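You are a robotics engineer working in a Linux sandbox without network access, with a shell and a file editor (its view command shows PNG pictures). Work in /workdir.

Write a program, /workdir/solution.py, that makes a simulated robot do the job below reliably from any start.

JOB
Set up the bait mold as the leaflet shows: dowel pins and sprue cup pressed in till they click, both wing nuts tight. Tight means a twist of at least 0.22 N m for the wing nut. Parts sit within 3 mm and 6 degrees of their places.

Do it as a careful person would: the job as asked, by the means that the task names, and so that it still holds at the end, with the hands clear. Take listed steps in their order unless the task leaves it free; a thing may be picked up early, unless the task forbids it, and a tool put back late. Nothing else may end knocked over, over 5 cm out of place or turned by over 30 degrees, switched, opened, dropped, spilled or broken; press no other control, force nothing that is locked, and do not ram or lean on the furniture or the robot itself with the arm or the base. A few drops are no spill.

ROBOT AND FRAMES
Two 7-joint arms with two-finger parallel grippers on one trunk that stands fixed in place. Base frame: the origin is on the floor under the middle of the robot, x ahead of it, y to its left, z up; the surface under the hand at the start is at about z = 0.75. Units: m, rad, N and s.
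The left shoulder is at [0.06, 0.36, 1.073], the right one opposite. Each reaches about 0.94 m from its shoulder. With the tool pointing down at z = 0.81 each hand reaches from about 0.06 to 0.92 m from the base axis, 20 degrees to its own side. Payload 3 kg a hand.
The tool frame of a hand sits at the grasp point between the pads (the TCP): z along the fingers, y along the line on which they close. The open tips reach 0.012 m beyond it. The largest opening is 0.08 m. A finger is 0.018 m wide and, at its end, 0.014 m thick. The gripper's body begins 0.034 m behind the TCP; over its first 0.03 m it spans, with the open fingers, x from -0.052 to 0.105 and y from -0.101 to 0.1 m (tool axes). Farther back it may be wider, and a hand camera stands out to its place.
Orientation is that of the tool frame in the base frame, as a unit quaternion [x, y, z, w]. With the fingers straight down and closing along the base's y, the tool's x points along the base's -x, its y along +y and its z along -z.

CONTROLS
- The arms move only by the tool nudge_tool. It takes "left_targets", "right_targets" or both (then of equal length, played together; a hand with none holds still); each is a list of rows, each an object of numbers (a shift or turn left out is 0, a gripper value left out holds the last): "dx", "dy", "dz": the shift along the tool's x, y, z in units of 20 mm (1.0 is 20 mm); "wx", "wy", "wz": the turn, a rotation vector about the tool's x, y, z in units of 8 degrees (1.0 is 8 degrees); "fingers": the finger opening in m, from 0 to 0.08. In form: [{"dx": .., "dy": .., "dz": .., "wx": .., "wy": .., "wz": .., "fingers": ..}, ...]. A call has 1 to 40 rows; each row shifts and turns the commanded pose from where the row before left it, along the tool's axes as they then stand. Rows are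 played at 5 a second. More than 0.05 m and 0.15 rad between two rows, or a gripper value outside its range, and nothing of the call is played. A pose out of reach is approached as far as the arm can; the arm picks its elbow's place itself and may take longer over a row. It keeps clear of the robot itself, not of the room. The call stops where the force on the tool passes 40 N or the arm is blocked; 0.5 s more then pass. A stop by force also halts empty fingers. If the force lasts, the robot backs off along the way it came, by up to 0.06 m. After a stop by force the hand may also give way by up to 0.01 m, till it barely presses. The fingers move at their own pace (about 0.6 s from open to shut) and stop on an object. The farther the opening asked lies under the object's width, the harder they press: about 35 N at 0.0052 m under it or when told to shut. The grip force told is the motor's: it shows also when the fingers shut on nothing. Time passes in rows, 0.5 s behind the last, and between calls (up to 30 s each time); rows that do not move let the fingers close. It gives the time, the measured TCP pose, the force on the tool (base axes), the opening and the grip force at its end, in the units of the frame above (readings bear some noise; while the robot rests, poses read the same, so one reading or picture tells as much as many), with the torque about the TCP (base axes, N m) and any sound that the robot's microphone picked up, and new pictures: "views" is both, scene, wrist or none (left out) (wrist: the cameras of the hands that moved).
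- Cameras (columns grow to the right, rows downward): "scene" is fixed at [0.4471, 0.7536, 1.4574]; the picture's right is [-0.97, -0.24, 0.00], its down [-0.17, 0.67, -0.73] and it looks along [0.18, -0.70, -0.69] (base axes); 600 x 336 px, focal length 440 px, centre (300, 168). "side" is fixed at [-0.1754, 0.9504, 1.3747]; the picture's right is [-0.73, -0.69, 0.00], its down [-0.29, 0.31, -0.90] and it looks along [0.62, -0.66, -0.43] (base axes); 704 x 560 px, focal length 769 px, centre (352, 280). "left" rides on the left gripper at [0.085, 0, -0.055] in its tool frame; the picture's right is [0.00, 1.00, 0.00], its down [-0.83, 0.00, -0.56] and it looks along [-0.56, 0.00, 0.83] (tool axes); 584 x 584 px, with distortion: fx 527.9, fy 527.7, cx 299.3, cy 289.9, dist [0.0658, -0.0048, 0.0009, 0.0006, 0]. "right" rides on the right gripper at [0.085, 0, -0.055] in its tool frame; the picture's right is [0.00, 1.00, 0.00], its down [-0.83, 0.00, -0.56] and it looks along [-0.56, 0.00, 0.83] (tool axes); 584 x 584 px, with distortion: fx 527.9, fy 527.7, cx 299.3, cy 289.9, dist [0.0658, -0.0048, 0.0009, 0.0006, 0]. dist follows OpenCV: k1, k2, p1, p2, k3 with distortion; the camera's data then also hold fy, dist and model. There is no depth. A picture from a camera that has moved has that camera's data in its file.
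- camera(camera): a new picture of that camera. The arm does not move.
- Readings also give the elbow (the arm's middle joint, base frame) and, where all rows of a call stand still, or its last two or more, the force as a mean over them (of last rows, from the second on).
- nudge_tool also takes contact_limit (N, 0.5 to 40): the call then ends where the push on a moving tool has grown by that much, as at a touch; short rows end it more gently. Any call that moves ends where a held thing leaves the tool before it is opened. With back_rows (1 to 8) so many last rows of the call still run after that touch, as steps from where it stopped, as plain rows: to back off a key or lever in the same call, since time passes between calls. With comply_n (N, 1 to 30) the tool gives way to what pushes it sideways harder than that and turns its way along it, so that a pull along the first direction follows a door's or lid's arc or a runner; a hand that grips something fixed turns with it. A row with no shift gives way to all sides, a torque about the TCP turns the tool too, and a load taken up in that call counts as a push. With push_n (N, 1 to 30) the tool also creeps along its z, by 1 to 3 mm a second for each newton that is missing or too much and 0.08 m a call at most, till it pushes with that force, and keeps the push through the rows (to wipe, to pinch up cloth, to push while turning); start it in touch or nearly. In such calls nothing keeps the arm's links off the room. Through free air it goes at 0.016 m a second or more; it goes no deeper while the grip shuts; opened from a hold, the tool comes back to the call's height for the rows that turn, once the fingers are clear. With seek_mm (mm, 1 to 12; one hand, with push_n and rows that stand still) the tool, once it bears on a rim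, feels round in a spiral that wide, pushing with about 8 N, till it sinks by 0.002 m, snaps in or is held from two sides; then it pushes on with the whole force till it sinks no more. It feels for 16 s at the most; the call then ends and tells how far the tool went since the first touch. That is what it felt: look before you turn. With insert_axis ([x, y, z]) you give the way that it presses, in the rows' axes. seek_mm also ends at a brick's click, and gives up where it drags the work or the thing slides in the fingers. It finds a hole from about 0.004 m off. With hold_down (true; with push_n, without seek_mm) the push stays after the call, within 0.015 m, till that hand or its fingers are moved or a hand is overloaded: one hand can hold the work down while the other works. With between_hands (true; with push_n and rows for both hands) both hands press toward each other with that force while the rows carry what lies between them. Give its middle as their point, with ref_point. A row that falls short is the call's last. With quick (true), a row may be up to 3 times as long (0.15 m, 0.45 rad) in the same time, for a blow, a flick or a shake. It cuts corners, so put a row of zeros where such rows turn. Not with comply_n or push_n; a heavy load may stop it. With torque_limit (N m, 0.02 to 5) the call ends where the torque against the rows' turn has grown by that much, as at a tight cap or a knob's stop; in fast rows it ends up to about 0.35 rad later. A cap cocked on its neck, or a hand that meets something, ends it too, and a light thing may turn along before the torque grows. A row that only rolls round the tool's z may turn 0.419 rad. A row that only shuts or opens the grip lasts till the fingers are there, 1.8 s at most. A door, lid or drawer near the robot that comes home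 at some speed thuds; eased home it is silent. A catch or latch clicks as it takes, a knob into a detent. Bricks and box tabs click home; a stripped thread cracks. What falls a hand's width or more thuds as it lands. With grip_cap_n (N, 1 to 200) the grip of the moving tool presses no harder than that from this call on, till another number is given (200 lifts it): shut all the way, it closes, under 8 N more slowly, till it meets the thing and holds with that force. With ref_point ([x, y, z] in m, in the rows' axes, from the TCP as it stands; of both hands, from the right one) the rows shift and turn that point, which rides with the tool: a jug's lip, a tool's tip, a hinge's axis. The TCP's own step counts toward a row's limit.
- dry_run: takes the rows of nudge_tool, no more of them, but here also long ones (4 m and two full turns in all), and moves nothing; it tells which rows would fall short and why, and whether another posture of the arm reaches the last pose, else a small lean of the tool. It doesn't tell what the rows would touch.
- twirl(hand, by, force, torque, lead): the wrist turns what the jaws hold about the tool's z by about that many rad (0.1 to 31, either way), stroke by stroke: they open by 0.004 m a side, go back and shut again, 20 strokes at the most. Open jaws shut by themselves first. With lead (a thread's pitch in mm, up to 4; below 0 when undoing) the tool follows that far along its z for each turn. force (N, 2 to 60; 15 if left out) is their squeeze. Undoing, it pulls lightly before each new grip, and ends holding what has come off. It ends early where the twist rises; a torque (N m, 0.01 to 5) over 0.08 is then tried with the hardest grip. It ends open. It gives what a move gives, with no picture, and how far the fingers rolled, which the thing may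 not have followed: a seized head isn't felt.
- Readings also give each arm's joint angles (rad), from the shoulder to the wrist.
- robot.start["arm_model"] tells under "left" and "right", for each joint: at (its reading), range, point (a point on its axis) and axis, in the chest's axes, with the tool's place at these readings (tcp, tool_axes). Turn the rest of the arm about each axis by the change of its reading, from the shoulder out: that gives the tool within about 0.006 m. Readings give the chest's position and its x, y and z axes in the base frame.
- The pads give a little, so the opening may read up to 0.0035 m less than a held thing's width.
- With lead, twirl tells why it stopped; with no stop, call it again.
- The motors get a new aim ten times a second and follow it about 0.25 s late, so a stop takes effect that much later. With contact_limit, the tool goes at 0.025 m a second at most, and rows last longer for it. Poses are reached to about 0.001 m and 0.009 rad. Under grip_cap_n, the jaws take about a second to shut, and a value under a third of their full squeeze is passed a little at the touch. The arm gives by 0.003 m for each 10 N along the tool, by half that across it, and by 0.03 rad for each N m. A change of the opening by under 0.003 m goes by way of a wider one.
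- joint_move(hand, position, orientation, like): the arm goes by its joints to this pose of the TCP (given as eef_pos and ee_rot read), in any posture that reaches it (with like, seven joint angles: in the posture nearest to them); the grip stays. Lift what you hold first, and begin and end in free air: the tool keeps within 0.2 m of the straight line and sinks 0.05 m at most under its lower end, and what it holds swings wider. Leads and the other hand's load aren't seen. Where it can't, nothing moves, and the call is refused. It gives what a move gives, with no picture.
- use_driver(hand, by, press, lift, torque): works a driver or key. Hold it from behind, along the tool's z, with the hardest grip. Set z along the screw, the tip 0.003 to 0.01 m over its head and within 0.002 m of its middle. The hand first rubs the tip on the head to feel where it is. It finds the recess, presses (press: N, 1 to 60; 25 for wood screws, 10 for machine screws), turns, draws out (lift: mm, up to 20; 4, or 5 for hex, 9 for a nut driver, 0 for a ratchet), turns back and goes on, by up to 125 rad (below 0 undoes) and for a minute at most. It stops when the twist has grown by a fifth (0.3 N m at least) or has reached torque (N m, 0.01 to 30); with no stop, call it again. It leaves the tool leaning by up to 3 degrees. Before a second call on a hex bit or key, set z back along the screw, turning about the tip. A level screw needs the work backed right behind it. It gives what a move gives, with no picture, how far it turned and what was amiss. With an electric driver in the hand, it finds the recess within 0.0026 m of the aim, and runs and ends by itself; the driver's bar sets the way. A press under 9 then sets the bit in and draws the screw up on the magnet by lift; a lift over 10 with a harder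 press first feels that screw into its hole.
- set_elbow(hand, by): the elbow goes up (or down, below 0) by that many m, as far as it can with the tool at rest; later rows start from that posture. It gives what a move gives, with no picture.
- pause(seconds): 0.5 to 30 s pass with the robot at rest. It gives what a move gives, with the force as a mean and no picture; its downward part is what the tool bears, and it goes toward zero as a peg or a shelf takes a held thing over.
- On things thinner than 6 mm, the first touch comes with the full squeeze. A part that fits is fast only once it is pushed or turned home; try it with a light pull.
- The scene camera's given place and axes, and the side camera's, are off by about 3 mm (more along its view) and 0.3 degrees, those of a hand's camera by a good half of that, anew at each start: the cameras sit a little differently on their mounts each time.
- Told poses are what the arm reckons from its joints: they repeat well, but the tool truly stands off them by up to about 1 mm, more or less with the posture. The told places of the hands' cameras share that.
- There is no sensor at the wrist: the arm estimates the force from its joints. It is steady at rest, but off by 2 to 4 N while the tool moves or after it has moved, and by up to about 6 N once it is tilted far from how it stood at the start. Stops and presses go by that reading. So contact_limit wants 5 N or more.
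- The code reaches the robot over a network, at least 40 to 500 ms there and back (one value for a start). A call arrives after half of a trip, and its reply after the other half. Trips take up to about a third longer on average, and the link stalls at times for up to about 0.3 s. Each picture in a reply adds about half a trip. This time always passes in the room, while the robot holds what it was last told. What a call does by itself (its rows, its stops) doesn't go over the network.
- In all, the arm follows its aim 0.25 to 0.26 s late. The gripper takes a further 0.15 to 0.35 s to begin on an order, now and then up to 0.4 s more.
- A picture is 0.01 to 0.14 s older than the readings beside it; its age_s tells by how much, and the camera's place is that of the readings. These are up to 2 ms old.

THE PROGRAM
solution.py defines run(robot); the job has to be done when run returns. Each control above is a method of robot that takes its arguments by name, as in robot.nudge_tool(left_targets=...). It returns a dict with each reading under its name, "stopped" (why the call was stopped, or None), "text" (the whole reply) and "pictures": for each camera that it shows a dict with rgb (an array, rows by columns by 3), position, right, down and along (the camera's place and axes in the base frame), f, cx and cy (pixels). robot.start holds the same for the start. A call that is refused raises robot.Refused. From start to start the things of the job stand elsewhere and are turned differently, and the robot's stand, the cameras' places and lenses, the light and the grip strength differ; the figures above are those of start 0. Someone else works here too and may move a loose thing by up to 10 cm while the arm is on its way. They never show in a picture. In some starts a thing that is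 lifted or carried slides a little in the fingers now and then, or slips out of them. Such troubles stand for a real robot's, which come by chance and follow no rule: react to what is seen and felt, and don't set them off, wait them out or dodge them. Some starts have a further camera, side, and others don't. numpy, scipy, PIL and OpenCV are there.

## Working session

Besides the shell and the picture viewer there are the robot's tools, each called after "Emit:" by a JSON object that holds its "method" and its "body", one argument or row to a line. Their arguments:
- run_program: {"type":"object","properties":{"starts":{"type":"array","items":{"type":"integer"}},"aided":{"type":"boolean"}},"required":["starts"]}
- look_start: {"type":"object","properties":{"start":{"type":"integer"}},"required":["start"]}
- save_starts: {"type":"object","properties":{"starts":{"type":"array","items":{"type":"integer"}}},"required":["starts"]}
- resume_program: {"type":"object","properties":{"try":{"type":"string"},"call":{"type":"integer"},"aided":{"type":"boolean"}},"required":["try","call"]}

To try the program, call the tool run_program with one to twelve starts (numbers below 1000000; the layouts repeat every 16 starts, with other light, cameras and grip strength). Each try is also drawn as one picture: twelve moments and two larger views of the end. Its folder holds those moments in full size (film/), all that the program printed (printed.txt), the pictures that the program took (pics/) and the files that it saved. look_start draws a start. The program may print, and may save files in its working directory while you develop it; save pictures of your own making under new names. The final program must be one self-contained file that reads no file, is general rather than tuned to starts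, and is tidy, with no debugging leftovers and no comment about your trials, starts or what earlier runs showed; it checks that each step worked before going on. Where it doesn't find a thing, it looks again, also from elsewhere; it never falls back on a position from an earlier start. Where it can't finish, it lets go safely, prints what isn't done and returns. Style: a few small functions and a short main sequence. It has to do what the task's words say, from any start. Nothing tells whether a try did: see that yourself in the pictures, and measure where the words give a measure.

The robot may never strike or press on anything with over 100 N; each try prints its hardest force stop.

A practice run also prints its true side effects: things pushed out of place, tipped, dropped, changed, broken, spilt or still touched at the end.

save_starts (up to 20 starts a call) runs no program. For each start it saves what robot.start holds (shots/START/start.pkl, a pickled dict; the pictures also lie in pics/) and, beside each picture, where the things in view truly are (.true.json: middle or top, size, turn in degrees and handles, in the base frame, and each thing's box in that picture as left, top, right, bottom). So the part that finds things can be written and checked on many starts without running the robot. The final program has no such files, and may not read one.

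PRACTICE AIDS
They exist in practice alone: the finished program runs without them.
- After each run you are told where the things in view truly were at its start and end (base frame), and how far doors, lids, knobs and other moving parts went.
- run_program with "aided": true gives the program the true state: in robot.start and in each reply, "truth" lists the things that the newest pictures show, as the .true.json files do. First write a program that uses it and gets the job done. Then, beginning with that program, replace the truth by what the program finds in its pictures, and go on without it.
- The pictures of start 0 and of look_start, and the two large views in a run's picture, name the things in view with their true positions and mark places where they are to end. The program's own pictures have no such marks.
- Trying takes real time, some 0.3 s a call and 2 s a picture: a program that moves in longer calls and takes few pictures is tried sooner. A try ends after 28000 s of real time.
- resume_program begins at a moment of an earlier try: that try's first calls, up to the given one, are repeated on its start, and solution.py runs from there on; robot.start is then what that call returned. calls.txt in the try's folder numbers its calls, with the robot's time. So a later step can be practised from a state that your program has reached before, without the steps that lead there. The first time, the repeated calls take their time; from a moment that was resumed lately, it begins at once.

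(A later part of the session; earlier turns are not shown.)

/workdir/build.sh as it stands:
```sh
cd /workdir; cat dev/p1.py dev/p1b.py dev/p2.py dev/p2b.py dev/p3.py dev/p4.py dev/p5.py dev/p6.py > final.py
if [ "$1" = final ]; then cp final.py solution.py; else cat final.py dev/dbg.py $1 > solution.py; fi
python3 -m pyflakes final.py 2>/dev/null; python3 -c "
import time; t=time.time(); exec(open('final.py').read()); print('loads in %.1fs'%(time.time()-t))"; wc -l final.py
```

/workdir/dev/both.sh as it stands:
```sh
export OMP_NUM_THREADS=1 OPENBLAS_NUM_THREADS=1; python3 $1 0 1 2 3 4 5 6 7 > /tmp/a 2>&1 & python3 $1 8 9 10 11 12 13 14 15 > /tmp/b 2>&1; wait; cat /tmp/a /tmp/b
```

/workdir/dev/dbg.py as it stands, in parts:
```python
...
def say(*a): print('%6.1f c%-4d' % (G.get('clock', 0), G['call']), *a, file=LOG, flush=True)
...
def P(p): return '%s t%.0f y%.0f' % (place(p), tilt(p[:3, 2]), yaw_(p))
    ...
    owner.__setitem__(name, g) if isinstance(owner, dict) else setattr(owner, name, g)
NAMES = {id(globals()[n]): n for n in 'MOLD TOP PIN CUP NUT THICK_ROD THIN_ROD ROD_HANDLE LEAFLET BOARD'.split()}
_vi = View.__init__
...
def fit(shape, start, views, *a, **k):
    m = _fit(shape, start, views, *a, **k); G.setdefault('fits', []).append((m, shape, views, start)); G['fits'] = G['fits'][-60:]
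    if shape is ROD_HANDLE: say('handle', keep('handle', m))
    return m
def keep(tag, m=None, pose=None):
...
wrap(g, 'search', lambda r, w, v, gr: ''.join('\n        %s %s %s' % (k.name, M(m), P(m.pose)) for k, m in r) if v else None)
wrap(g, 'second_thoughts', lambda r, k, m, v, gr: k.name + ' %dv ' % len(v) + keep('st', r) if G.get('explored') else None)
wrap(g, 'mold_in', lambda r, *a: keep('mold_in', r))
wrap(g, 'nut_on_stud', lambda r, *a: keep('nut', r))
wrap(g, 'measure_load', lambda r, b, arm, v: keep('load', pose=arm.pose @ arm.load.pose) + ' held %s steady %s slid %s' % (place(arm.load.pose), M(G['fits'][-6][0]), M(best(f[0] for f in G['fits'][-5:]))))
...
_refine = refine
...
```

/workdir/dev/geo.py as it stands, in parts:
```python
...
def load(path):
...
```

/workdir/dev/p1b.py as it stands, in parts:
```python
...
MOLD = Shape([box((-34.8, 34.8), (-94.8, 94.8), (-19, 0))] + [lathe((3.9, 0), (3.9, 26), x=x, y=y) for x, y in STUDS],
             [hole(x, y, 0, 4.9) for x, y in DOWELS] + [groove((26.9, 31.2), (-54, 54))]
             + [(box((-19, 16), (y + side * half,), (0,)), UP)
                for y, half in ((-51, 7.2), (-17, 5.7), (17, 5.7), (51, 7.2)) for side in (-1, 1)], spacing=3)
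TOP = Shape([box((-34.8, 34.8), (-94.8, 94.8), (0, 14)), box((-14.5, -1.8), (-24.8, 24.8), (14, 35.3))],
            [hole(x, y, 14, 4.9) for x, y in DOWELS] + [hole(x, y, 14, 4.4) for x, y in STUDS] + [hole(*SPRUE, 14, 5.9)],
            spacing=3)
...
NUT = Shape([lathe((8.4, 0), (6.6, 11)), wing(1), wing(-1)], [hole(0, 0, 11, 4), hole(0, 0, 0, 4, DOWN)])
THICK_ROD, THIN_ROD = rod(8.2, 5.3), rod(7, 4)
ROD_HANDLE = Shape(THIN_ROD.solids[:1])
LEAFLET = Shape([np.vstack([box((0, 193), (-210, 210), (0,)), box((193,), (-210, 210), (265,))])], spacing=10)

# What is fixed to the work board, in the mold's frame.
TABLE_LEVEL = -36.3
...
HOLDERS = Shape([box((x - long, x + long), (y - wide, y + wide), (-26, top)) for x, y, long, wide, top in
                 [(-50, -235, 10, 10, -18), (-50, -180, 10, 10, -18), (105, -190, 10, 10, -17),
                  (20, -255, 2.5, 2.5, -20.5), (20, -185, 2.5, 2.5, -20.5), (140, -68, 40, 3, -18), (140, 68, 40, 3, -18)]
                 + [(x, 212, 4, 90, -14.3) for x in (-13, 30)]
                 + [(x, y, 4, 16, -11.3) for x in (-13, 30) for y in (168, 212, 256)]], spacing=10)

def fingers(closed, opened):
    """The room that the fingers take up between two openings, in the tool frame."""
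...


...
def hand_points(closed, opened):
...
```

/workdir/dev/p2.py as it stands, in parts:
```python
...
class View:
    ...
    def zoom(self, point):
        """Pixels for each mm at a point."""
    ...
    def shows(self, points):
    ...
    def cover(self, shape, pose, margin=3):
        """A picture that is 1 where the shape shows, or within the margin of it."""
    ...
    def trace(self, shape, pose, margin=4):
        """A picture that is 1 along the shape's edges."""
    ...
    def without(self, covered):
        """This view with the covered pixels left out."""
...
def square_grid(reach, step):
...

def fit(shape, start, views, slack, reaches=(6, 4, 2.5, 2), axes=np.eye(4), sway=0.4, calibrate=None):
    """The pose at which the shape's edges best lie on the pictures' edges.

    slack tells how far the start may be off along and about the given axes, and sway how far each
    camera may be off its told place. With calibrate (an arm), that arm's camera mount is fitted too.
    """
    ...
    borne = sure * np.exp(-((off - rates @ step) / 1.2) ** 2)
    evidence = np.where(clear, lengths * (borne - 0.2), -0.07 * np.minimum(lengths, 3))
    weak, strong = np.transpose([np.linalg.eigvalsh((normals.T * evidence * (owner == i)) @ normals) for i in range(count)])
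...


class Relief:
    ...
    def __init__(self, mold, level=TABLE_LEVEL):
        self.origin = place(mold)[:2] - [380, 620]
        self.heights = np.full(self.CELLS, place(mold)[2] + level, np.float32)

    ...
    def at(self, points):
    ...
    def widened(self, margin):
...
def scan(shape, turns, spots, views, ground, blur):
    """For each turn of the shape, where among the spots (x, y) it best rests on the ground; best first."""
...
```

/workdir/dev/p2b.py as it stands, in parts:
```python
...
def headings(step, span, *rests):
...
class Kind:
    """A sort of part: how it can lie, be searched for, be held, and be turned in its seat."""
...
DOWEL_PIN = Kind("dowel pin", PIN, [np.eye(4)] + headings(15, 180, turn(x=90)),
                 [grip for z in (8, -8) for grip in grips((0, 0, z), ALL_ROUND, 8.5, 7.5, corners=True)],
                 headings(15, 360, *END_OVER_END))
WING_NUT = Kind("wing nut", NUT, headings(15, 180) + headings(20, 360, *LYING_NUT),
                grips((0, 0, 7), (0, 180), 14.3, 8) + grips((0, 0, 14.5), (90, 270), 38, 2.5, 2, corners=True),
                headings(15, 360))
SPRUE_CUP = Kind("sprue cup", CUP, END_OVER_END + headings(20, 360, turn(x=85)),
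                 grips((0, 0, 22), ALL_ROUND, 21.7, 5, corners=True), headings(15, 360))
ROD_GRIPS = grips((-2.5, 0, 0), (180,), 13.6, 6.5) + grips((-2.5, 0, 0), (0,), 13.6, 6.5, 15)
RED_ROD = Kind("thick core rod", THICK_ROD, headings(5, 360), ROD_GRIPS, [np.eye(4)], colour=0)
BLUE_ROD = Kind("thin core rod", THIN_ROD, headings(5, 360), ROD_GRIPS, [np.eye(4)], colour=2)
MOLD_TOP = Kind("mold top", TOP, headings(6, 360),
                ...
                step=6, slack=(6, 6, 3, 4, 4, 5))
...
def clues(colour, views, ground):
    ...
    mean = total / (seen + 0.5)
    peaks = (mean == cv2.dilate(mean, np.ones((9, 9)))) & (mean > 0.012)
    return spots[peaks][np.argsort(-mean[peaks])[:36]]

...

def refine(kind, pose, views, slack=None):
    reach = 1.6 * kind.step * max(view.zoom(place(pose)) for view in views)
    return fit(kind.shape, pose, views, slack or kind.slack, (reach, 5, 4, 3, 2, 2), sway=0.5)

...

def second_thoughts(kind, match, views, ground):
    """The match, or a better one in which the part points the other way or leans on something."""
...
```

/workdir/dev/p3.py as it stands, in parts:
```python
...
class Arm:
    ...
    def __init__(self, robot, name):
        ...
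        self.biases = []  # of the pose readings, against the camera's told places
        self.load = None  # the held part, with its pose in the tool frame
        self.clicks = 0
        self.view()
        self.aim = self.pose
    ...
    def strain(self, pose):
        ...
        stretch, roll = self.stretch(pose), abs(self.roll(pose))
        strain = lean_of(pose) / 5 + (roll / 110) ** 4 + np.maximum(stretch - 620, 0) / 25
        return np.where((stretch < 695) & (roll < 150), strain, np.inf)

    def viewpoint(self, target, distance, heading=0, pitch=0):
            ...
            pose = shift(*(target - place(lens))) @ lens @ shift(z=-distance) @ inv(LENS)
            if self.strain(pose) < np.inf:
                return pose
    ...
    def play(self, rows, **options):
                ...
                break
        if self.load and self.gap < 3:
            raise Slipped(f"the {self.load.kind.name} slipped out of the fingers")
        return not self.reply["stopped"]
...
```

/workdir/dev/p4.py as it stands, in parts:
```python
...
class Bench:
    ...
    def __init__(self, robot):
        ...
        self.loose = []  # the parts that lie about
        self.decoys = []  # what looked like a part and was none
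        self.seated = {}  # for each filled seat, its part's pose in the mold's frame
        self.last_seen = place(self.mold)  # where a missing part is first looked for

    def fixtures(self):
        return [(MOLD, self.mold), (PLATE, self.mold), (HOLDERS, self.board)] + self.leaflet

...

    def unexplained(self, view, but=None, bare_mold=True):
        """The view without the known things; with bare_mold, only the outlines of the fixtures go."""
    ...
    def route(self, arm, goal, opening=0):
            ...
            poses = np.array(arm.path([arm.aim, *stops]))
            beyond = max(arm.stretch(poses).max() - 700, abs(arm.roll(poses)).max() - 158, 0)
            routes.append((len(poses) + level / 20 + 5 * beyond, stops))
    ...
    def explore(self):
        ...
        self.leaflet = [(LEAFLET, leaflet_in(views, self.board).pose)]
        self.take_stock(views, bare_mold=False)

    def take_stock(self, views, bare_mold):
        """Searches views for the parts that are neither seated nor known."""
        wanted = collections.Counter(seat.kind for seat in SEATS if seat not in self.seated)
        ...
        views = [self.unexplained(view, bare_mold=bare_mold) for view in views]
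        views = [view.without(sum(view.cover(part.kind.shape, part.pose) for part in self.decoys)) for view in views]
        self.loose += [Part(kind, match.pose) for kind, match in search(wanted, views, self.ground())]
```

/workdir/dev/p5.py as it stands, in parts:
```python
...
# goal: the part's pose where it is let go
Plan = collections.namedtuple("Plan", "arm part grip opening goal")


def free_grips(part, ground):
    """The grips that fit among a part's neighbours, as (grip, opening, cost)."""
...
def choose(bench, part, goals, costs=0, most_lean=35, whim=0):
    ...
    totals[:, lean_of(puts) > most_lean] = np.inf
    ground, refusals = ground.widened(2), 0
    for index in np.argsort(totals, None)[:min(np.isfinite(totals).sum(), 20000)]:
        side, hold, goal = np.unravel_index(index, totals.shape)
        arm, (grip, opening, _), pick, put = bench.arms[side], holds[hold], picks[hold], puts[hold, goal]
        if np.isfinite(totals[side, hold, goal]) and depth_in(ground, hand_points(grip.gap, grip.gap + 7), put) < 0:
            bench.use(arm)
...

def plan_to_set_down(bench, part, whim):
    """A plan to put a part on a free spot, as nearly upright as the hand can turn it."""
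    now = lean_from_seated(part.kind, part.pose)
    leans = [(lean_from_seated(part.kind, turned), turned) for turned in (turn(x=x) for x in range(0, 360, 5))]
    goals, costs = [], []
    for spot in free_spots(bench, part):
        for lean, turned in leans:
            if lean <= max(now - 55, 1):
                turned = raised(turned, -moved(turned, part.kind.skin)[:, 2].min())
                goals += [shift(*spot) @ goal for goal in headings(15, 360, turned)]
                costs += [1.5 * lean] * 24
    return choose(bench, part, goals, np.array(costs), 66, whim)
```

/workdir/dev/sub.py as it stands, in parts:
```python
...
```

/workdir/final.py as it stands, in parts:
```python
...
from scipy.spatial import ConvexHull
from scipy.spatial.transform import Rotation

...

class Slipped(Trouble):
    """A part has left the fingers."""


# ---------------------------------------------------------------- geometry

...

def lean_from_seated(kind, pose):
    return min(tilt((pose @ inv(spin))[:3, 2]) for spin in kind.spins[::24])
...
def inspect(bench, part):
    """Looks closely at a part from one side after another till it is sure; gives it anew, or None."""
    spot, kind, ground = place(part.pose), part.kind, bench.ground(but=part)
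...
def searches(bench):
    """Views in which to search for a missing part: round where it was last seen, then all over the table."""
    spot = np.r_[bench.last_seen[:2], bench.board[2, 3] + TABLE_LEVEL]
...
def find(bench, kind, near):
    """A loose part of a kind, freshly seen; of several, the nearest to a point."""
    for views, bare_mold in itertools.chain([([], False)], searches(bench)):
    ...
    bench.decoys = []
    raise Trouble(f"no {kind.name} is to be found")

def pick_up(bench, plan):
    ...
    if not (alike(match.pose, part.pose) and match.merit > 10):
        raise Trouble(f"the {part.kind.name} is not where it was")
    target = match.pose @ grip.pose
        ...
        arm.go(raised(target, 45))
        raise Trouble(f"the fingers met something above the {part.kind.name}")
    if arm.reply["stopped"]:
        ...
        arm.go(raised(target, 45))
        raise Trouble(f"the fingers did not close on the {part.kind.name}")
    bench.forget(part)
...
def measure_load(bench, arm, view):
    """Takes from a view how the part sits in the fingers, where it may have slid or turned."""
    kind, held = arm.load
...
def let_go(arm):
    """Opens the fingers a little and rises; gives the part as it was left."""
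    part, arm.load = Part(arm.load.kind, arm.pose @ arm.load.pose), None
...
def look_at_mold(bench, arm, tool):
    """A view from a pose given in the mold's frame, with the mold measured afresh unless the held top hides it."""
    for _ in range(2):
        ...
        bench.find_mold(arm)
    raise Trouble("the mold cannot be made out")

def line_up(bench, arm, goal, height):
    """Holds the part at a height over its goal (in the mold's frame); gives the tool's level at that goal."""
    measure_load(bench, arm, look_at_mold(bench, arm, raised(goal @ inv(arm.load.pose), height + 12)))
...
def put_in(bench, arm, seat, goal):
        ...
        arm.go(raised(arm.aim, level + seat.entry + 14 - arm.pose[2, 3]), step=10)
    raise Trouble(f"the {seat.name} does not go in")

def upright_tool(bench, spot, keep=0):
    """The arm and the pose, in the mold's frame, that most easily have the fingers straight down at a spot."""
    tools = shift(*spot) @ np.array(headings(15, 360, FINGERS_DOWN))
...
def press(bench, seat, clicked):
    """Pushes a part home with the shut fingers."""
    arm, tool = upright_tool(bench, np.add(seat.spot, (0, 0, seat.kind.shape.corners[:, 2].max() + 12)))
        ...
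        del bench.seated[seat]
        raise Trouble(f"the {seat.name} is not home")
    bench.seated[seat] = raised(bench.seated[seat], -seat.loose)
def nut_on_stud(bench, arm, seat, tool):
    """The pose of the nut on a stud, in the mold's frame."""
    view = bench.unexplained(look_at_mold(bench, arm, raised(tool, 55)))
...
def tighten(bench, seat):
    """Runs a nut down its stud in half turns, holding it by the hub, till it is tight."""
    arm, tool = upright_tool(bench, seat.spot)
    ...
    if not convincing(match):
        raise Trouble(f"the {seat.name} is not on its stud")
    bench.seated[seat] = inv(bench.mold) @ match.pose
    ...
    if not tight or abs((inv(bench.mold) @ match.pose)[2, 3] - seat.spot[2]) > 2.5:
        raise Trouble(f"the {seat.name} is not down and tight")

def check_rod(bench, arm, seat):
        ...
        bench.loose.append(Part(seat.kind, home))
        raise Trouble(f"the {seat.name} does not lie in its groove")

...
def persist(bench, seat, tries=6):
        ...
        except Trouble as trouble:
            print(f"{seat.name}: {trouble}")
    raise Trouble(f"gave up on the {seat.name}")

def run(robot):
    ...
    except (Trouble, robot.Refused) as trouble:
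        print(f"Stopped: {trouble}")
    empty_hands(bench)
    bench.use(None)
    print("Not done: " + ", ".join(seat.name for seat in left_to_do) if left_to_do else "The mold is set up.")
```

```bash
cd /workdir; cp -r dev /tmp/dev_bak_015; cat > /tmp/e.py <<'EOF'
exec(open('/workdir/dev/sub.py').read())
sub('p1','''class Slipped(Trouble):
    """A part has left the fingers."""


''','')
# ---- shapes
sub('p1b','ROD_HANDLE = Shape(THIN_ROD.solids[:1])\n','')
s=open('/workdir/dev/p1b.py').read()
a=s.index('# What is fixed to the work board'); b=s.index('def fingers')
s=s[:a]+'''

def blocks(*sizes):
    """Blocks that stand on the work board, each as (x, y, half length, half width, top)."""
    return Shape([box((x - long, x + long), (y - wide, y + wide), (-26, top)) for x, y, long, wide, top in sizes], spacing=10)


# The work board and what is fixed to it, in the frame that the mold has at its place on the board.
TABLE_LEVEL = -36.3
BOARD = Shape([box((-100, 190), (-310, 310), (TABLE_LEVEL, -26.3))], spacing=10)
PLATE = blocks((3.5, 0, 44, 112, -18.5))
PADS = blocks((-50, -235, 10, 10, -18), (-50, -180, 10, 10, -18), (105, -190, 10, 10, -17),
              (20, -255, 2.5, 2.5, -20.5), (20, -185, 2.5, 2.5, -20.5))
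RACKS = blocks((140, -68, 40, 3, -18), (140, 68, 40, 3, -18), *[(x, 212, 4, 90, -14.3) for x in (-13, 30)],
               *[(x, y, 4, 16, -11.3) for x in (-13, 30) for y in (168, 212, 256)])


'''+s[b:]
s=s.replace('\n\n\n\ndef blocks','\n\n\ndef blocks')
open('/workdir/dev/p1b.py','w').write(s)
# ---- fit
sub('p2','axes=np.eye(4), sway=0.4, calibrate=None):','axes=np.eye(4), sway=0.4, unseen=0.0, calibrate=None):')
sub('p2','''camera may be off its told place. With calibrate (an arm), that arm's camera mount is fitted too.''','''camera may be off its told place. unseen is the merit lost for each pixel of edge that is out of
    sight. With calibrate (an arm), that arm's camera mount is fitted too.''')
sub('p2','-0.07 * np.minimum(lengths, 3))','-unseen * np.minimum(lengths, 3))')
sub('p2b','''def refine(kind, pose, views, slack=None):
    reach = 1.6 * kind.step * max(view.zoom(place(pose)) for view in views)
    return fit(kind.shape, pose, views, slack or kind.slack, (reach, 5, 4, 3, 2, 2), sway=0.5)''','''def refine(kind, pose, views, slack=None, unseen=0.07):
    reach = 1.6 * kind.step * max(view.zoom(place(pose)) for view in views)
    return fit(kind.shape, pose, views, slack or kind.slack, (reach, 5, 4, 3, 2, 2), sway=0.5, unseen=unseen)''')
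redo('p2b','second_thoughts','''
def clearly_better(match, rival):
    return rival if rival.merit > 1.3 * max(match.merit, 0) + 20 else match


def second_thoughts(kind, match, earlier, views, ground):
    """The match, or a better one: the part points the other way, leans on something or is as it was earlier."""
    spot, starts = place(match.pose), [earlier]
    if kind is MOLD_TOP:
        match = best([match, refine(kind, match.pose @ turn(z=180), views)])
    elif np.ptp(ground.at(moved(match.pose, kind.skin)[:, None, :2] + square_grid(4, 4))) > 2:
        turned = shift(*-spot) @ match.pose
        leans = [turn(*lean) @ turn(z=heading) @ turned for lean in square_grid(24, 12) for heading in (-12, 0, 12)]
        starts += [pose for _, pose in scan(kind.shape, leans, spot[:2] + square_grid(7.5, 1.5), views, ground, 1)[:5]]
    return clearly_better(match, best(refine(kind, pose, views, (4, 4, 1.5, 3, 3, 10)) for pose in starts))
''')
sub('p2b','''RED_ROD = Kind("thick core rod", THICK_ROD, headings(5, 360), ROD_GRIPS''','''LYING_ROD = headings(5, 360, np.eye(4), turn(y=4))
RED_ROD = Kind("thick core rod", THICK_ROD, LYING_ROD, ROD_GRIPS''')
sub('p2b','THIN_ROD, headings(5, 360), ROD_GRIPS','THIN_ROD, LYING_ROD, ROD_GRIPS')
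sub('p2b','''(mean > 0.012)
''','''(mean > 0.012) & (spots[..., 0] > ground.front)
''')
sub('p2','''        self.heights = np.full(''','''        self.front = place(mold)[0] - 195  # nothing is looked for beyond the table's front edge
        self.heights = np.full(''')
# ---- arm
sub('p3','''        self.load = None  # the held part, with its pose in the tool frame
''','''        self.load = None  # the held part, with its pose in the tool frame
        self.origin = None  # where that part was picked up
''')
sub('p3','''        strain = lean_of(pose) / 5 + (roll / 110) ** 4 + np.maximum(stretch - 620, 0) / 25
        return np.where((stretch < 695) & (roll < 150), strain, np.inf)''','''        strain = lean_of(pose) / 5 + (roll / 110) ** 4 + np.maximum(stretch - 620, 0) / 25 + np.maximum(stretch - 690, 0) / 3
        return np.where((stretch < 714) & (roll < 150), strain, np.inf)''')
sub('p3','if self.strain(pose) < np.inf:','if self.stretch(pose) < 695 and self.strain(pose) < np.inf:')
sub('p3','''        if self.load and self.gap < 3:
            raise Slipped(''','''        if self.load and (self.gap < 3 or "left the tool" in str(self.reply["stopped"])):
            raise Trouble(''')
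# ---- bench
sub('p4','''        self.seated = {}  # for each filled seat, its part's pose in the mold's frame
''','''        self.seated = {}  # for each filled seat, its part's pose in the mold's frame
        self.done = set()  # the seats whose parts are home
''')
sub('p4','(HOLDERS, self.board)] + self.leaflet','(PADS, self.board), (RACKS, self.board)] + self.leaflet')
redo('p4','unexplained','''
    def unseat(self, seat):
        """Counts a seat's part among the loose ones again."""
        self.done.discard(seat)
        self.loose.append(Part(seat.kind, self.mold @ self.seated.pop(seat)))

    def unexplained(self, view, but=None, bare_mold=True):
        """The view without the known things; with bare_mold, only the outlines of the large fixtures go."""
        margin = max(2, round(1.2 * view.focal[0] / (view.pose[2, 3] - self.board[2, 3] - TABLE_LEVEL)))
        blot = view.trace if bare_mold else view.cover
        return view.without(sum(blot(*thing, margin) for thing in self.fixtures()) + view.trace(BOARD, self.board, margin + 1)
                            + sum(view.cover(*thing, margin) for thing in [(PADS, self.board)] + self.parts(but)))
''')
sub('p4','arm.stretch(poses).max() - 700','arm.stretch(poses).max() - 712')
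# ---- planner
sub('p5','''def free_grips''','''RELEASE = 6  # how far the fingers open to let a part go


def free_grips''')
sub('p5','"arm part grip opening goal")\n\n\nRELEASE','"arm part grip opening goal")\nRELEASE')
sub('p5','    ground, refusals = ground.widened(2), 0\n','    refusals = 0\n')
sub('p5','hand_points(grip.gap, grip.gap + 7)','hand_points(grip.gap, grip.gap + RELEASE)')
redo('p5','plan_to_set_down','''
def plan_to_set_down(bench, part, whim):
    """A plan to put a part on a free spot, as nearly upright as the hand can turn it."""
    kind, ground = part.kind, bench.ground(but=part).widened(6)
    most = max(lean_from_seated(kind, part.pose) - 55, 1)
    turns = [turned for turned in (turn(x=x) for x in np.arange(0, 360, 2.5)) if lean_from_seated(kind, turned) <= most]
    goals = [shift(*spot) @ goal for spot in free_spots(bench, part) for turned in turns
             for goal in headings(15, 360, raised(turned, -moved(turned, kind.skin)[:, 2].min()))]
    goals = [goal for goal in goals if depth_in(ground, kind.skin, goal) < 1]
    return choose(bench, part, goals, np.array([1.5 * lean_from_seated(kind, goal) for goal in goals]), 66, whim)
''')
EOF
python3 /tmp/e.py; sed -n 1,12p dev/p5.py; grep -n "unseen\|fit(" dev/p2b.py dev/p4.py
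```

```text
# ---------------------------------------------------------------- choosing a grip

# goal: the part's pose where it is let go
Plan = collections.namedtuple("Plan", "arm part grip opening goal")
RELEASE = 6  # how far the fingers open to let a part go


def free_grips(part, ground):
    """The grips that fit among a part's neighbours, as (grip, opening, cost)."""
    reliefs = [(ground.widened(6), 18, 0), (ground.widened(2), 9, 3)]
    for grip in part.kind.holds:
        pose = part.pose @ grip.pose
dev/p2b.py:88:    return best(fit(shape, pose @ flip, views, (10, 10, 3, 0.5, 0.5, 4), (12, 6, 4, 2.5))
dev/p2b.py:97:    return fit(LEAFLET, max(found, key=lambda each: each[0])[1], views, (20, 20, 1, 0.2, 0.2, 5), (12, 8, 5, 3), sway=1)
dev/p2b.py:125:def refine(kind, pose, views, slack=None, unseen=0.07):
dev/p2b.py:127:    return fit(kind.shape, pose, views, slack or kind.slack, (reach, 5, 4, 3, 2, 2), sway=0.5, unseen=unseen)
dev/p4.py:129:        match = fit(self.mold_shape(), self.mold, [self.mold_view(arm, view)], (3, 3, 2, 0.15, 0.15, 1.5),
dev/p4.py:149:            match = fit(MOLD, self.mold, wide + close, (10, 10, 5, 0.3, 0.3, 3), (24, 12, 6, 4, 2.5, 2, 2),
dev/p4.py:161:        self.board = levelled(best(fit(BOARD, start, views, (10, 10, 0.02, 0.02, 0.02, 2), (24, 12, 6, 4), sway=0.7)
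```

```bash
cd /workdir; cat > /tmp/e.py <<'EOF'
exec(open('/workdir/dev/sub.py').read())
sub('p2','sway=0.4, unseen=0.0,','sway=0.4, unseen=0.07,')
EOF
python3 /tmp/e.py
cat > dev/p6.py <<'EOF'
# ---------------------------------------------------------------- finding a part and picking it up

def alike(first, second):
    return norm(place(first) - place(second)) < 5 and abs(first[:3, 2] @ second[:3, 2]) > 0.97


def convincing(match):
    return match.merit > 25 and match.share > 0.3


def inspect(bench, part):
    """Looks closely at a part from one side after another till it is sure; gives it anew, or None."""
    spot, kind, ground = place(part.pose), part.kind, bench.ground(but=part)
    arm, views, pose, sure = bench.nearest_arm(spot), [], part.pose, False
    for heading in (0, -80, 60, -150):
        for view in bench.tour(arm, [arm.viewpoint(spot, 120 + 30 * kind.step, arm.side * heading, -10)]):
            views.append(bench.unexplained(view, but=part))
            match = second_thoughts(kind, examine(kind, spot[:2], views, ground), pose, views, ground)
            sure = convincing(match) and alike(match.pose, pose) and (len(views) > 1 or tilt(pose[:3, 2]) < 6)
            pose = match.pose
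        if sure or (len(views) > 1 and not convincing(match)):
            break
    bench.forget(part)
    if sure:
        bench.loose.append(Part(kind, pose))
    return bench.loose[-1] if sure else None


def searches(bench):
    """Views in which to search for a missing part: round where it was last seen, then all over the table."""
    spot = np.r_[bench.last_seen[:2], bench.board[2, 3] + TABLE_LEVEL]
    arm = bench.nearest_arm(spot)
    yield bench.tour(arm, [arm.viewpoint(spot, 340, arm.side * heading, -15) for heading in (0, -80, 50)])
    for sweep in range(3):
        views = [view for arm in sorted(bench.arms, key=lambda arm: arm is not bench.working)
                 for view in bench.survey(arm, sweep)]
        bench.loose = []
        yield views


def find(bench, kind, near):
    """A loose part of a kind, freshly seen; of several, the nearest to a point."""
    def candidates():
        return sorted((part for part in bench.loose if part.kind is kind), key=lambda part: norm(place(part.pose) - near))

    for part in candidates():
        if seen := inspect(bench, part):
            return seen
    decoys = []
    for views in searches(bench):
        for bare_mold in (False, True):
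            bench.take_stock(views, bare_mold, decoys)
            for part in candidates():
                if seen := inspect(bench, part):
                    return seen
                decoys.append(part)
    raise Trouble(f"no {kind.name} is to be found")


def pick_up(bench, plan):
    arm, part, grip, opening, _ = plan
    view = bench.look(arm, raised(part.pose @ grip.pose, 45), opening=opening)
    match = refine(part.kind, part.pose, [bench.unexplained(view, but=part)], (2, 2, 0.1, 0.2, 0.2, 3), unseen=0)
    if not (alike(match.pose, part.pose) and match.merit > 10):
        raise Trouble(f"the {part.kind.name} is not where it was")
    target = match.pose @ grip.pose
    arm.settle(raised(target, 30))
    if arm.sink(target[2, 3], step=3) > 2.5:
        arm.go(raised(target, 45))
        raise Trouble(f"the fingers met something above the {part.kind.name}")
    if arm.reply["stopped"]:
        arm.go(raised(arm.aim, 0.7))
    miss = place(inv(arm.pose) @ target) * [1, 0, 1]
    arm.grip(0)
    if abs(arm.gap - grip.gap) > 1.5 + grip.gap / 20:
        arm.grip(opening)
        arm.go(raised(target, 45))
        raise Trouble(f"the fingers did not close on the {part.kind.name}")
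    bench.forget(part)
    arm.load, arm.origin = Part(part.kind, shift(*miss) @ inv(grip.pose)), match.pose
    arm.go(raised(target, 30), step=10)


def let_go(arm):
    """Opens the fingers a little and rises; gives the part as it was left."""
    part, arm.load = Part(arm.load.kind, arm.pose @ arm.load.pose), None
    arm.grip(arm.gap + RELEASE)
    arm.go(raised(arm.aim, 45), step=15)
    return part


def set_down(bench, arm, goal):
    target = goal @ inv(arm.load.pose)
    bench.travel(arm, raised(target, 12))
    arm.sink(target[2, 3] - 4, force=5, step=1)
    bench.loose.append(let_go(arm))


def rearrange(bench, part, whim):
    """Stands a part up on a free spot or, where it cannot be gripped, moves a neighbour out of the way."""
    plan = plan_to_set_down(bench, part, whim)
    for other in sorted(bench.loose, key=lambda other: room_between(part, other))[1:]:
        if not plan and room_between(part, other) < 45 and (other := inspect(bench, other)):
            plan = plan_to_set_down(bench, other, whim)
    if not plan:
        raise Trouble(f"there is no way to take hold of the {part.kind.name}")
    pick_up(bench, plan)
    set_down(bench, plan.arm, plan.goal)


# ---------------------------------------------------------------- putting a part in

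def measure_load(bench, arm, view):
    """Takes from a view how the part sits in the fingers, where it may have slid or turned."""
    kind, held = arm.load
    views = [view.without(sum(view.trace(*thing) for thing in [(MOLD, bench.mold)] + bench.parts()))]
    steady = fit(kind.shape, arm.pose @ held, views, (0.5, 0.2, 0.7, 0.3, 0.7, 1.5), (8, 5, 4, 3, 2.5), arm.pose, 0.02, 0)
    slid = best(fit(kind.shape, arm.pose @ turn(y=angle) @ held, views, (1.5, 0.3, 4, 1, 4, 3), (24, 8, 5, 4, 3, 2.5),
                    arm.pose, 0.02, 0) for angle in (0, -10, 10, -20, 20))
    match = clearly_better(steady, slid)
    if match.merit > 10:
        arm.load = Part(kind, inv(arm.pose) @ match.pose)


def look_at_mold(bench, arm, tool):
    """A view from a pose given in the mold's frame, with the mold measured afresh unless the held top hides it."""
    for _ in range(2):
        view = bench.look(arm, bench.mold @ tool)
        if (arm.load and arm.load.kind is MOLD_TOP) or bench.measure_mold(arm, view):
            return view
        bench.find_mold(arm)
    raise Trouble("the mold cannot be made out")


def line_up(bench, arm, goal, height):
    """Holds the part at a height over its goal (in the mold's frame); gives the tool's level at that goal."""
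    measure_load(bench, arm, look_at_mold(bench, arm, raised(goal @ inv(arm.load.pose), height + 12)))
    target = bench.mold @ goal @ inv(arm.load.pose)
    arm.settle(raised(target, height))
    return target[2, 3]


def put_in(bench, arm, seat, goal):
    for _ in range(3):
        level = line_up(bench, arm, goal, seat.entry + 4)
        allowed = min(seat.entry / 2, 3)
        if arm.sink(level - 1.5, force=7) > allowed + 1.5:
            arm.feel_way_in()
            arm.sink(level - 1.5, force=7)
        if arm.pose[2, 3] < level + allowed:
            let_go(arm)
            bench.seated[seat] = goal
            return
        arm.go(raised(arm.aim, level + seat.entry + 14 - arm.pose[2, 3]), step=10)
    raise Trouble(f"the {seat.name} does not go in")


def stands_in(seat, pose):
    """Tells whether a part at a pose in the mold's frame is in a seat, if perhaps not yet home."""
    off = place(pose) - seat.spot
    askew = min(norm(rotation_vector(pose @ inv(spin))) for spin in seat.kind.spins)
    return norm(off[:2]) < 1.8 and off[2] < seat.loose + 2.5 and askew < 10


def bring(bench, seat, whim):
    """Finds a part for a seat and puts it in; if need be, it first stands the part up or clears its way."""
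    for _ in range(5):
        part = find(bench, seat.kind, moved(bench.mold, seat.spot))
        if stands_in(seat, inv(bench.mold) @ part.pose):
            bench.forget(part)
            bench.seated[seat] = inv(bench.mold) @ part.pose
            return
        if plan := choose(bench, part, seat_goals(bench, seat), whim=whim):
            goal = inv(bench.mold) @ plan.goal
            if seat.kind is MOLD_TOP:
                check_rods(bench, plan.arm, raised(goal @ plan.grip.pose, 70))
            pick_up(bench, plan)
            return put_in(bench, plan.arm, seat, goal)
        rearrange(bench, part, whim)
    raise Trouble(f"the {seat.name} does not come to lie within the hand's reach")


# ---------------------------------------------------------------- making a part fast and checking it

def upright_tool(bench, spot):
    """The arm and the pose, in the mold's frame, that most easily have the fingers straight down at a spot."""
    tools = shift(*spot) @ np.array(headings(15, 360, FINGERS_DOWN))
    options = [(arm.strain(raised(bench.mold @ tool, 50)) + 3 * (arm is not bench.working)
                + norm(rotation_vector(inv(arm.aim) @ bench.mold @ tool)) / 90, arm, tool)
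               for arm in bench.arms for tool in tools]
    return min(options, key=lambda option: option[0])[1:]


def press(bench, seat, clicked):
    """Pushes a part home with the shut fingers."""
    arm, tool = upright_tool(bench, np.add(seat.spot, (0, 0, seat.kind.shape.corners[:, 2].max() + 12)))
    look_at_mold(bench, arm, raised(tool, 30))
    arm.grip(0)
    target, clicks = bench.mold @ tool, arm.clicks
    arm.settle(raised(target, seat.loose + 6))
    for force in (15, 25):
        proud = arm.sink(target[2, 3] - 8, force, step=1) - 8
        clicked = clicked or arm.clicks > clicks
        if proud < 1.5 and clicked:
            break
    arm.go(raised(target, 30), step=10)
    if abs(proud) > 2:
        bench.unseat(seat)
        raise Trouble(f"the {seat.name} is not home")
    bench.seated[seat] = shift(*(seat.spot - place(bench.seated[seat]))) @ bench.seated[seat]


def nut_on_stud(bench, arm, seat, tool):
    """The pose of the nut on a stud, in the mold's frame."""
    view = look_at_mold(bench, arm, raised(tool, 55))
    views = [view.without(view.trace(TOP, bench.mold))]
    starts = [bench.mold @ raised(shift(*seat.spot), rise) @ turned for rise in (0, 4, 8) for turned in headings(15, 180)]
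    match = best(fit(NUT, start, views, (0.4, 0.4, 2, 0.3, 0.3, 10), (5, 4, 3, 2.5), sway=0.1) for start in starts)
    if not convincing(match):
        bench.unseat(seat)
        raise Trouble(f"the {seat.name} is not on its stud")
    bench.seated[seat] = inv(bench.mold) @ match.pose
    return bench.seated[seat]


LEAD, TIGHT = 1.25, 0.5  # the studs' thread, in mm a turn; the twist that is aimed at, in N m


def twist(arm, free):
    """Turns a gripped nut clockwise, as far as the wrist likes to go; tells whether it is tight."""
    for _ in range(4):
        by = arm.roll(arm.aim) + 90
        if by > 2:
            arm.go(arm.aim @ shift(z=LEAD * by / 360) @ turn(z=by), swing=12, torque_limit=0.35)
        if arm.reading("torque")[2] - free > TIGHT:
            return True
    return False


def tighten(bench, seat):
    """Runs a nut down its stud in half turns, holding it by the hub, till it is tight."""
    arm, tool = upright_tool(bench, seat.spot)
    nut = nut_on_stud(bench, arm, seat, tool)
    hub = bench.mold @ shift(*seat.spot[:2], nut[2, 3] + 15) @ levelled(shift(*-place(nut)) @ nut) @ FINGERS_DOWN
    hub = hub @ turn(z=arm.roll(hub) - (arm.roll(hub) + 80) % 180 + 80)
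    bench.travel(arm, raised(hub, 25), opening=50)
    arm.settle(raised(hub, 22))
    arm.sink(hub[2, 3], step=3)
    tight = False
    for _ in range(16):
        free = arm.reading("torque")[2]
        arm.grip(0)
        if not 11 < arm.gap < 25 or (tight := twist(arm, free)):
            break
        arm.grip(50)
        arm.go(arm.aim @ turn(z=-180), swing=22)
    arm.grip(50)
    arm.go(raised(arm.aim, 30))
    if nut_on_stud(bench, arm, seat, tool)[2, 3] > seat.spot[2] + 2.5 or not tight:
        raise Trouble(f"the {seat.name} is not down and tight")


def check_rods(bench, arm, tool):
    """Looks from a pose in the mold's frame whether the rods that were put in lie in their grooves."""
    view = look_at_mold(bench, arm, tool)
    for seat in [seat for seat in bench.seated if seat.kind in (BLUE_ROD, RED_ROD)]:
        home = bench.mold @ shift(*seat.spot)
        match = fit(seat.kind.shape, home, [view], (1, 1, 0.15, 0.1, 0.2, 0.7), (12, 5, 4, 3, 2.5), sway=0.02, unseen=0)
        if view.shows(moved(home, seat.kind.skin)).mean() > 0.6 and (
                match.share < 0.33 or norm(place(match.pose) - place(home)) > 1.8):
            bench.unseat(seat)
            raise Trouble(f"the {seat.name} does not lie in its groove")


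def check_top(bench, arm, seat):
    """Looks from two sides whether the top lies flat on the mold."""
    views = bench.tour(arm, [arm.viewpoint(place(bench.mold), 240, -arm.side * heading, -10) for heading in (0, 90)])
    match = fit(TOP, bench.mold, views, (1, 1, 3, 1, 1, 1), (12, 6, 4, 3, 2.5), sway=0.2)
    if not convincing(match) or abs(moved(inv(bench.mold) @ match.pose, TOP.corners) - TOP.corners).max() > 2.5:
        bench.unseat(seat)
        raise Trouble("the top does not lie flat on the mold")


def install(bench, seat, whim):
    clicks = sum(arm.clicks for arm in bench.arms)
    if seat not in bench.seated:
        bring(bench, seat, whim)
    arm = bench.working
    if seat.kind is WING_NUT:
        tighten(bench, seat)
    elif seat.kind in (DOWEL_PIN, SPRUE_CUP):
        press(bench, seat, sum(arm.clicks for arm in bench.arms) > clicks)
    elif seat.kind is MOLD_TOP:
        check_top(bench, arm, seat)
    else:
        check_rods(bench, arm, inv(bench.mold) @ raised(arm.aim, 25))
    bench.done.add(seat)


# ---------------------------------------------------------------- the job

def empty_hands(bench):
    """Puts back what a hand still holds, and notes where a hand has lost its part."""
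    for arm in bench.arms:
        if arm.load:
            load, arm.load = arm.load, None
            arm.grip(0)
            if arm.gap > 3:
                arm.load = load
                set_down(bench, arm, arm.origin)
            else:
                bench.last_seen = place(arm.pose)
                arm.grip(14)


def set_up(bench):
    """Installs the parts in the leaflet's order, trying each several times."""
    setbacks = collections.Counter()
    while seat := next((seat for seat in SEATS if seat not in bench.done), None):
        try:
            empty_hands(bench)
            install(bench, seat, whim=2 * setbacks[seat])
        except Trouble as trouble:
            print(f"{seat.name}: {trouble}")
            setbacks[seat] += 1
            if setbacks[seat] == 8:
                raise Trouble(f"gave up on the {seat.name}") from trouble


def park(bench):
    empty_hands(bench)
    bench.use(None)


def run(robot):
    bench = Bench(robot)
    for steps in ((Bench.explore, set_up), (park,)):
        try:
            for step in steps:
                step(bench)
        except (Trouble, robot.Refused) as trouble:
            print(f"Stopped: {trouble}")
    left_to_do = [seat.name for seat in SEATS if seat not in bench.done]
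    print("Not done: " + ", ".join(left_to_do) if left_to_do else "The mold is set up.")
EOF
cat > /tmp/e.py <<'EOF'
exec(open('/workdir/dev/sub.py').read())
sub('p4','''        self.decoys = []  # what looked like a part and was none
''','')
sub('p4','def take_stock(self, views, bare_mold):\n        """Searches views for the parts that are neither seated nor known."""','def take_stock(self, views, bare_mold=False, decoys=()):\n        """Searches views for the parts that are neither seated nor known. Decoys only looked like parts."""')
sub('p4','for part in self.decoys))','for part in decoys))')
sub('p4','self.take_stock(views, bare_mold=False)','self.take_stock(views)')
sub('p5','def lean_from_seated','''def room_between(first, second):
    return cdist(*(moved(part.pose, part.kind.skin) for part in (first, second))).min()


def lean_from_seated''')
sub('p1','from scipy.spatial.transform','from scipy.spatial.distance import cdist\nfrom scipy.spatial.transform')
sub('dbg',' ROD_HANDLE LEAFLET',' LEAFLET')
sub('dbg',"    if shape is ROD_HANDLE: say('handle', keep('handle', m))\n","    if len(a) and len(a[0]) == 6 and tuple(a[0][:3]) in ((1, 1, 0.15), (1, 1, 3)): say('check', keep('check', m))\n")
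sub('dbg',"lambda r, k, m, v, gr:","lambda r, k, m, e, v, gr:")
sub('dbg',"lambda r, *a: keep('nut', r))","lambda r, b, *a: keep('nut', pose=b.mold @ r) + ' in mold ' + P(r))")
sub('dbg',"def refine(kind, pose, views, slack=None):\n    m = _refine(kind, pose, views, slack)","def refine(kind, pose, views, slack=None, **k):\n    m = _refine(kind, pose, views, slack, **k)")
EOF
python3 /tmp/e.py; bash build.sh; cat dev/t3.py
```

```text
loads in 1.0s
1387 final.py
exec(open('dev/off.py').read())
cv2.setNumThreads(1)
for s in map(int,sys.argv[1:]):
    d=ready(s); m=stepped(d['fit']['right'],step_between(d['fit']['right'],d['fit']['left'])/2); V=views(d,('find','survey'))
    ground=Relief(m); cands=[]; t=time.time()
    for x in (240,320):
        for y in range(-240,241,80): cands+=scan(LEAFLET,[turn(z=a) for a in range(-30,31,3)],place(m)[:2]+[x,y]+square_grid(40,8),V,ground,5)[:1]
    leaf=fit(LEAFLET,max(cands,key=lambda b:b[0])[1],V,[20,20,1,.2,.2,5],(12,8,5,3),sway=1).pose
    known=[(MOLD,m),(PLATE,m),(HOLDERS,m),(LEAFLET,leaf)]; ground=ground.plus(known[:3]+[(BOARD,m)])
    W=[v.without(sum(v.cover(*k,2) for k in known)+v.trace(BOARD,m,3)) for v in V]
    F=search(collections.Counter({RED_ROD:2,BLUE_ROD:2,MOLD_TOP:1,WING_NUT:3,SPRUE_CUP:2,DOWEL_PIN:3}),W,ground); out=[]
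    for k,r in F:
        c=moved(r.pose,(k.shape.corners.min(0)+k.shape.corners.max(0))/2)
        tr=min([t for t in d['truth'] if 'centre' in t and 'board' not in t['name']],key=lambda t:norm(np.array(t['centre'])*1000-c)); e=c-np.array(tr['centre'])*1000
        dt=abs(tilt(r.pose[:3,2])-tr['tilt']) if 'rod' not in k.name else 0; yaw=np.degrees(np.arctan2(r.pose[1,0],r.pose[0,0]))
        dy=(yaw-tr['yaw']-90+180)%360-180 if k is MOLD_TOP else (yaw-tr['yaw']+90)%180-90 if k is WING_NUT else 0
        ok=tr['name']==k.name and norm(e)<4 and dt<8 and abs(dy)<6
        out.append('%s %.0f/%.2f'%(k.name[-3:],r.merit,r.share)+('' if ok else ' [BAD %s at %s dt%.0f dy%.0f]'%(np.round(e),np.round(c-place(m)),dt,dy)))
    print(s,'%.0fs'%(time.time()-t),len(F),'; '.join(out),flush=True)
```

```bash
cd /workdir; sed -i 's/(HOLDERS,m),(LEAFLET,leaf)\]; ground=ground.plus(known\[:3\]/(PADS,m),(RACKS,m),(LEAFLET,leaf)]; ground=ground.plus(known[:4]/; s/WING_NUT:3,SPRUE_CUP:2,DOWEL_PIN:3/WING_NUT:2,SPRUE_CUP:1,DOWEL_PIN:2/' dev/t3.py; time bash dev/both.sh dev/t3.py
```

```text
0 43s 10 rod 136/0.46; rod 132/0.46; rod 179/0.38; rod 64/0.41; top 3140/0.78; nut 276/0.58; pin 250/0.54; pin 223/0.66; cup 197/0.68; nut 179/0.56
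1 42s 10 rod 93/0.40; rod 88/0.39 [BAD [-2. -0.  3.] at [ -2. 190.  -6.] dt0 dy0]; rod 50/0.31; rod 31/0.35; top 2661/0.69; nut 778/0.62; nut 568/0.53; cup 514/0.84; pin 120/0.70; pin 120/0.55
2 42s 10 rod 163/0.53; rod 155/0.51; rod 171/0.37; rod 60/0.43; top 2734/0.70; cup 709/0.79; nut 586/0.56; nut 165/0.52; pin 124/0.70; pin 114/0.70
3 44s 10 rod 145/0.50; rod 131/0.48; rod 110/0.47; rod 92/0.33; top 1154/0.66; cup 479/0.75; pin 305/0.72; nut 221/0.49; nut 201/0.41; pin 183/0.61
4 50s 10 rod 45/0.32; rod 23/0.31; rod 44/0.29; rod 16/0.32; top 2171/0.65; nut 361/0.64; pin 323/0.62; cup 251/0.65; nut 215/0.49; pin 153/0.66
5 49s 9 rod 48/0.34; rod 39/0.32; rod 97/0.33; top 2378/0.70; nut 538/0.47; pin 354/0.69; cup 295/0.70; pin 247/0.61; nut 116/0.36
6 50s 10 rod 166/0.51; rod 165/0.52; rod 216/0.43; rod 103/0.46; top 2776/0.71; cup 481/0.81; nut 442/0.60; nut 412/0.59; pin 216/0.71; pin 58/0.47
7 51s 10 rod 179/0.57; rod 173/0.55; rod 244/0.44; rod 103/0.49; top 2826/0.74; nut 272/0.49; nut 238/0.49; cup 159/0.63; pin 141/0.42; pin 109/0.57
8 41s 10 rod 139/0.46; rod 113/0.42; rod 121/0.35; rod 71/0.42; top 1267/0.65; cup 508/0.70; nut 437/0.55; pin 222/0.70; nut 191/0.43; pin 68/0.63
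9 44s 10 rod 145/0.49; rod 135/0.47; rod 123/0.36; rod 51/0.39; top 2654/0.68; nut 601/0.52; cup 535/0.71; pin 244/0.68; nut 190/0.62; pin 166/0.68
10 39s 10 rod 202/0.58; rod 181/0.54 [BAD [-1. -1.  4.] at [ -2. 189.  -5.] dt0 dy0]; rod 201/0.41; rod 111/0.52; top 3250/0.73; nut 463/0.55; cup 296/0.73; nut 217/0.55; pin 146/0.62; pin 131/0.74
11 41s 10 rod 157/0.51 [BAD [-1. -3.  3.] at [ -1. 232.  -6.] dt0 dy0]; rod 130/0.47; rod 112/0.35; rod 56/0.42; top 1651/0.68; nut 452/0.57; cup 422/0.72; pin 303/0.70; nut 274/0.54; pin 146/0.67
12 47s 10 rod 196/0.58; rod 186/0.55; rod 309/0.51; rod 150/0.54; top 2295/0.77; cup 499/0.74; nut 345/0.45 [BAD [-0. -0. -1.] at [-114.  -45.  -24.] dt20 dy2]; pin 276/0.65; pin 162/0.71; nut 13/0.43
13 50s 9 rod 95/0.39; rod 93/0.39; rod 131/0.36; top 3319/0.77; nut 517/0.56; cup 499/0.75; nut 360/0.58; pin 266/0.61; pin 130/0.63
14 47s 10 rod 165/0.52; rod 161/0.52; rod 182/0.39; rod 91/0.47; top 2748/0.70; nut 541/0.47; cup 469/0.83; pin 248/0.65; pin 199/0.63; nut 114/0.42
15 50s 10 rod 214/0.60; rod 201/0.59 [BAD [-2. -1.  4.] at [ -2. 189.  -6.] dt0 dy0]; rod 358/0.53; rod 146/0.57; top 2390/0.71; nut 440/0.56; nut 367/0.47; cup 321/0.78; pin 164/0.67; pin 92/0.77
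real	6m27.583s
user	12m30.808s
sys	0m2.536s
```

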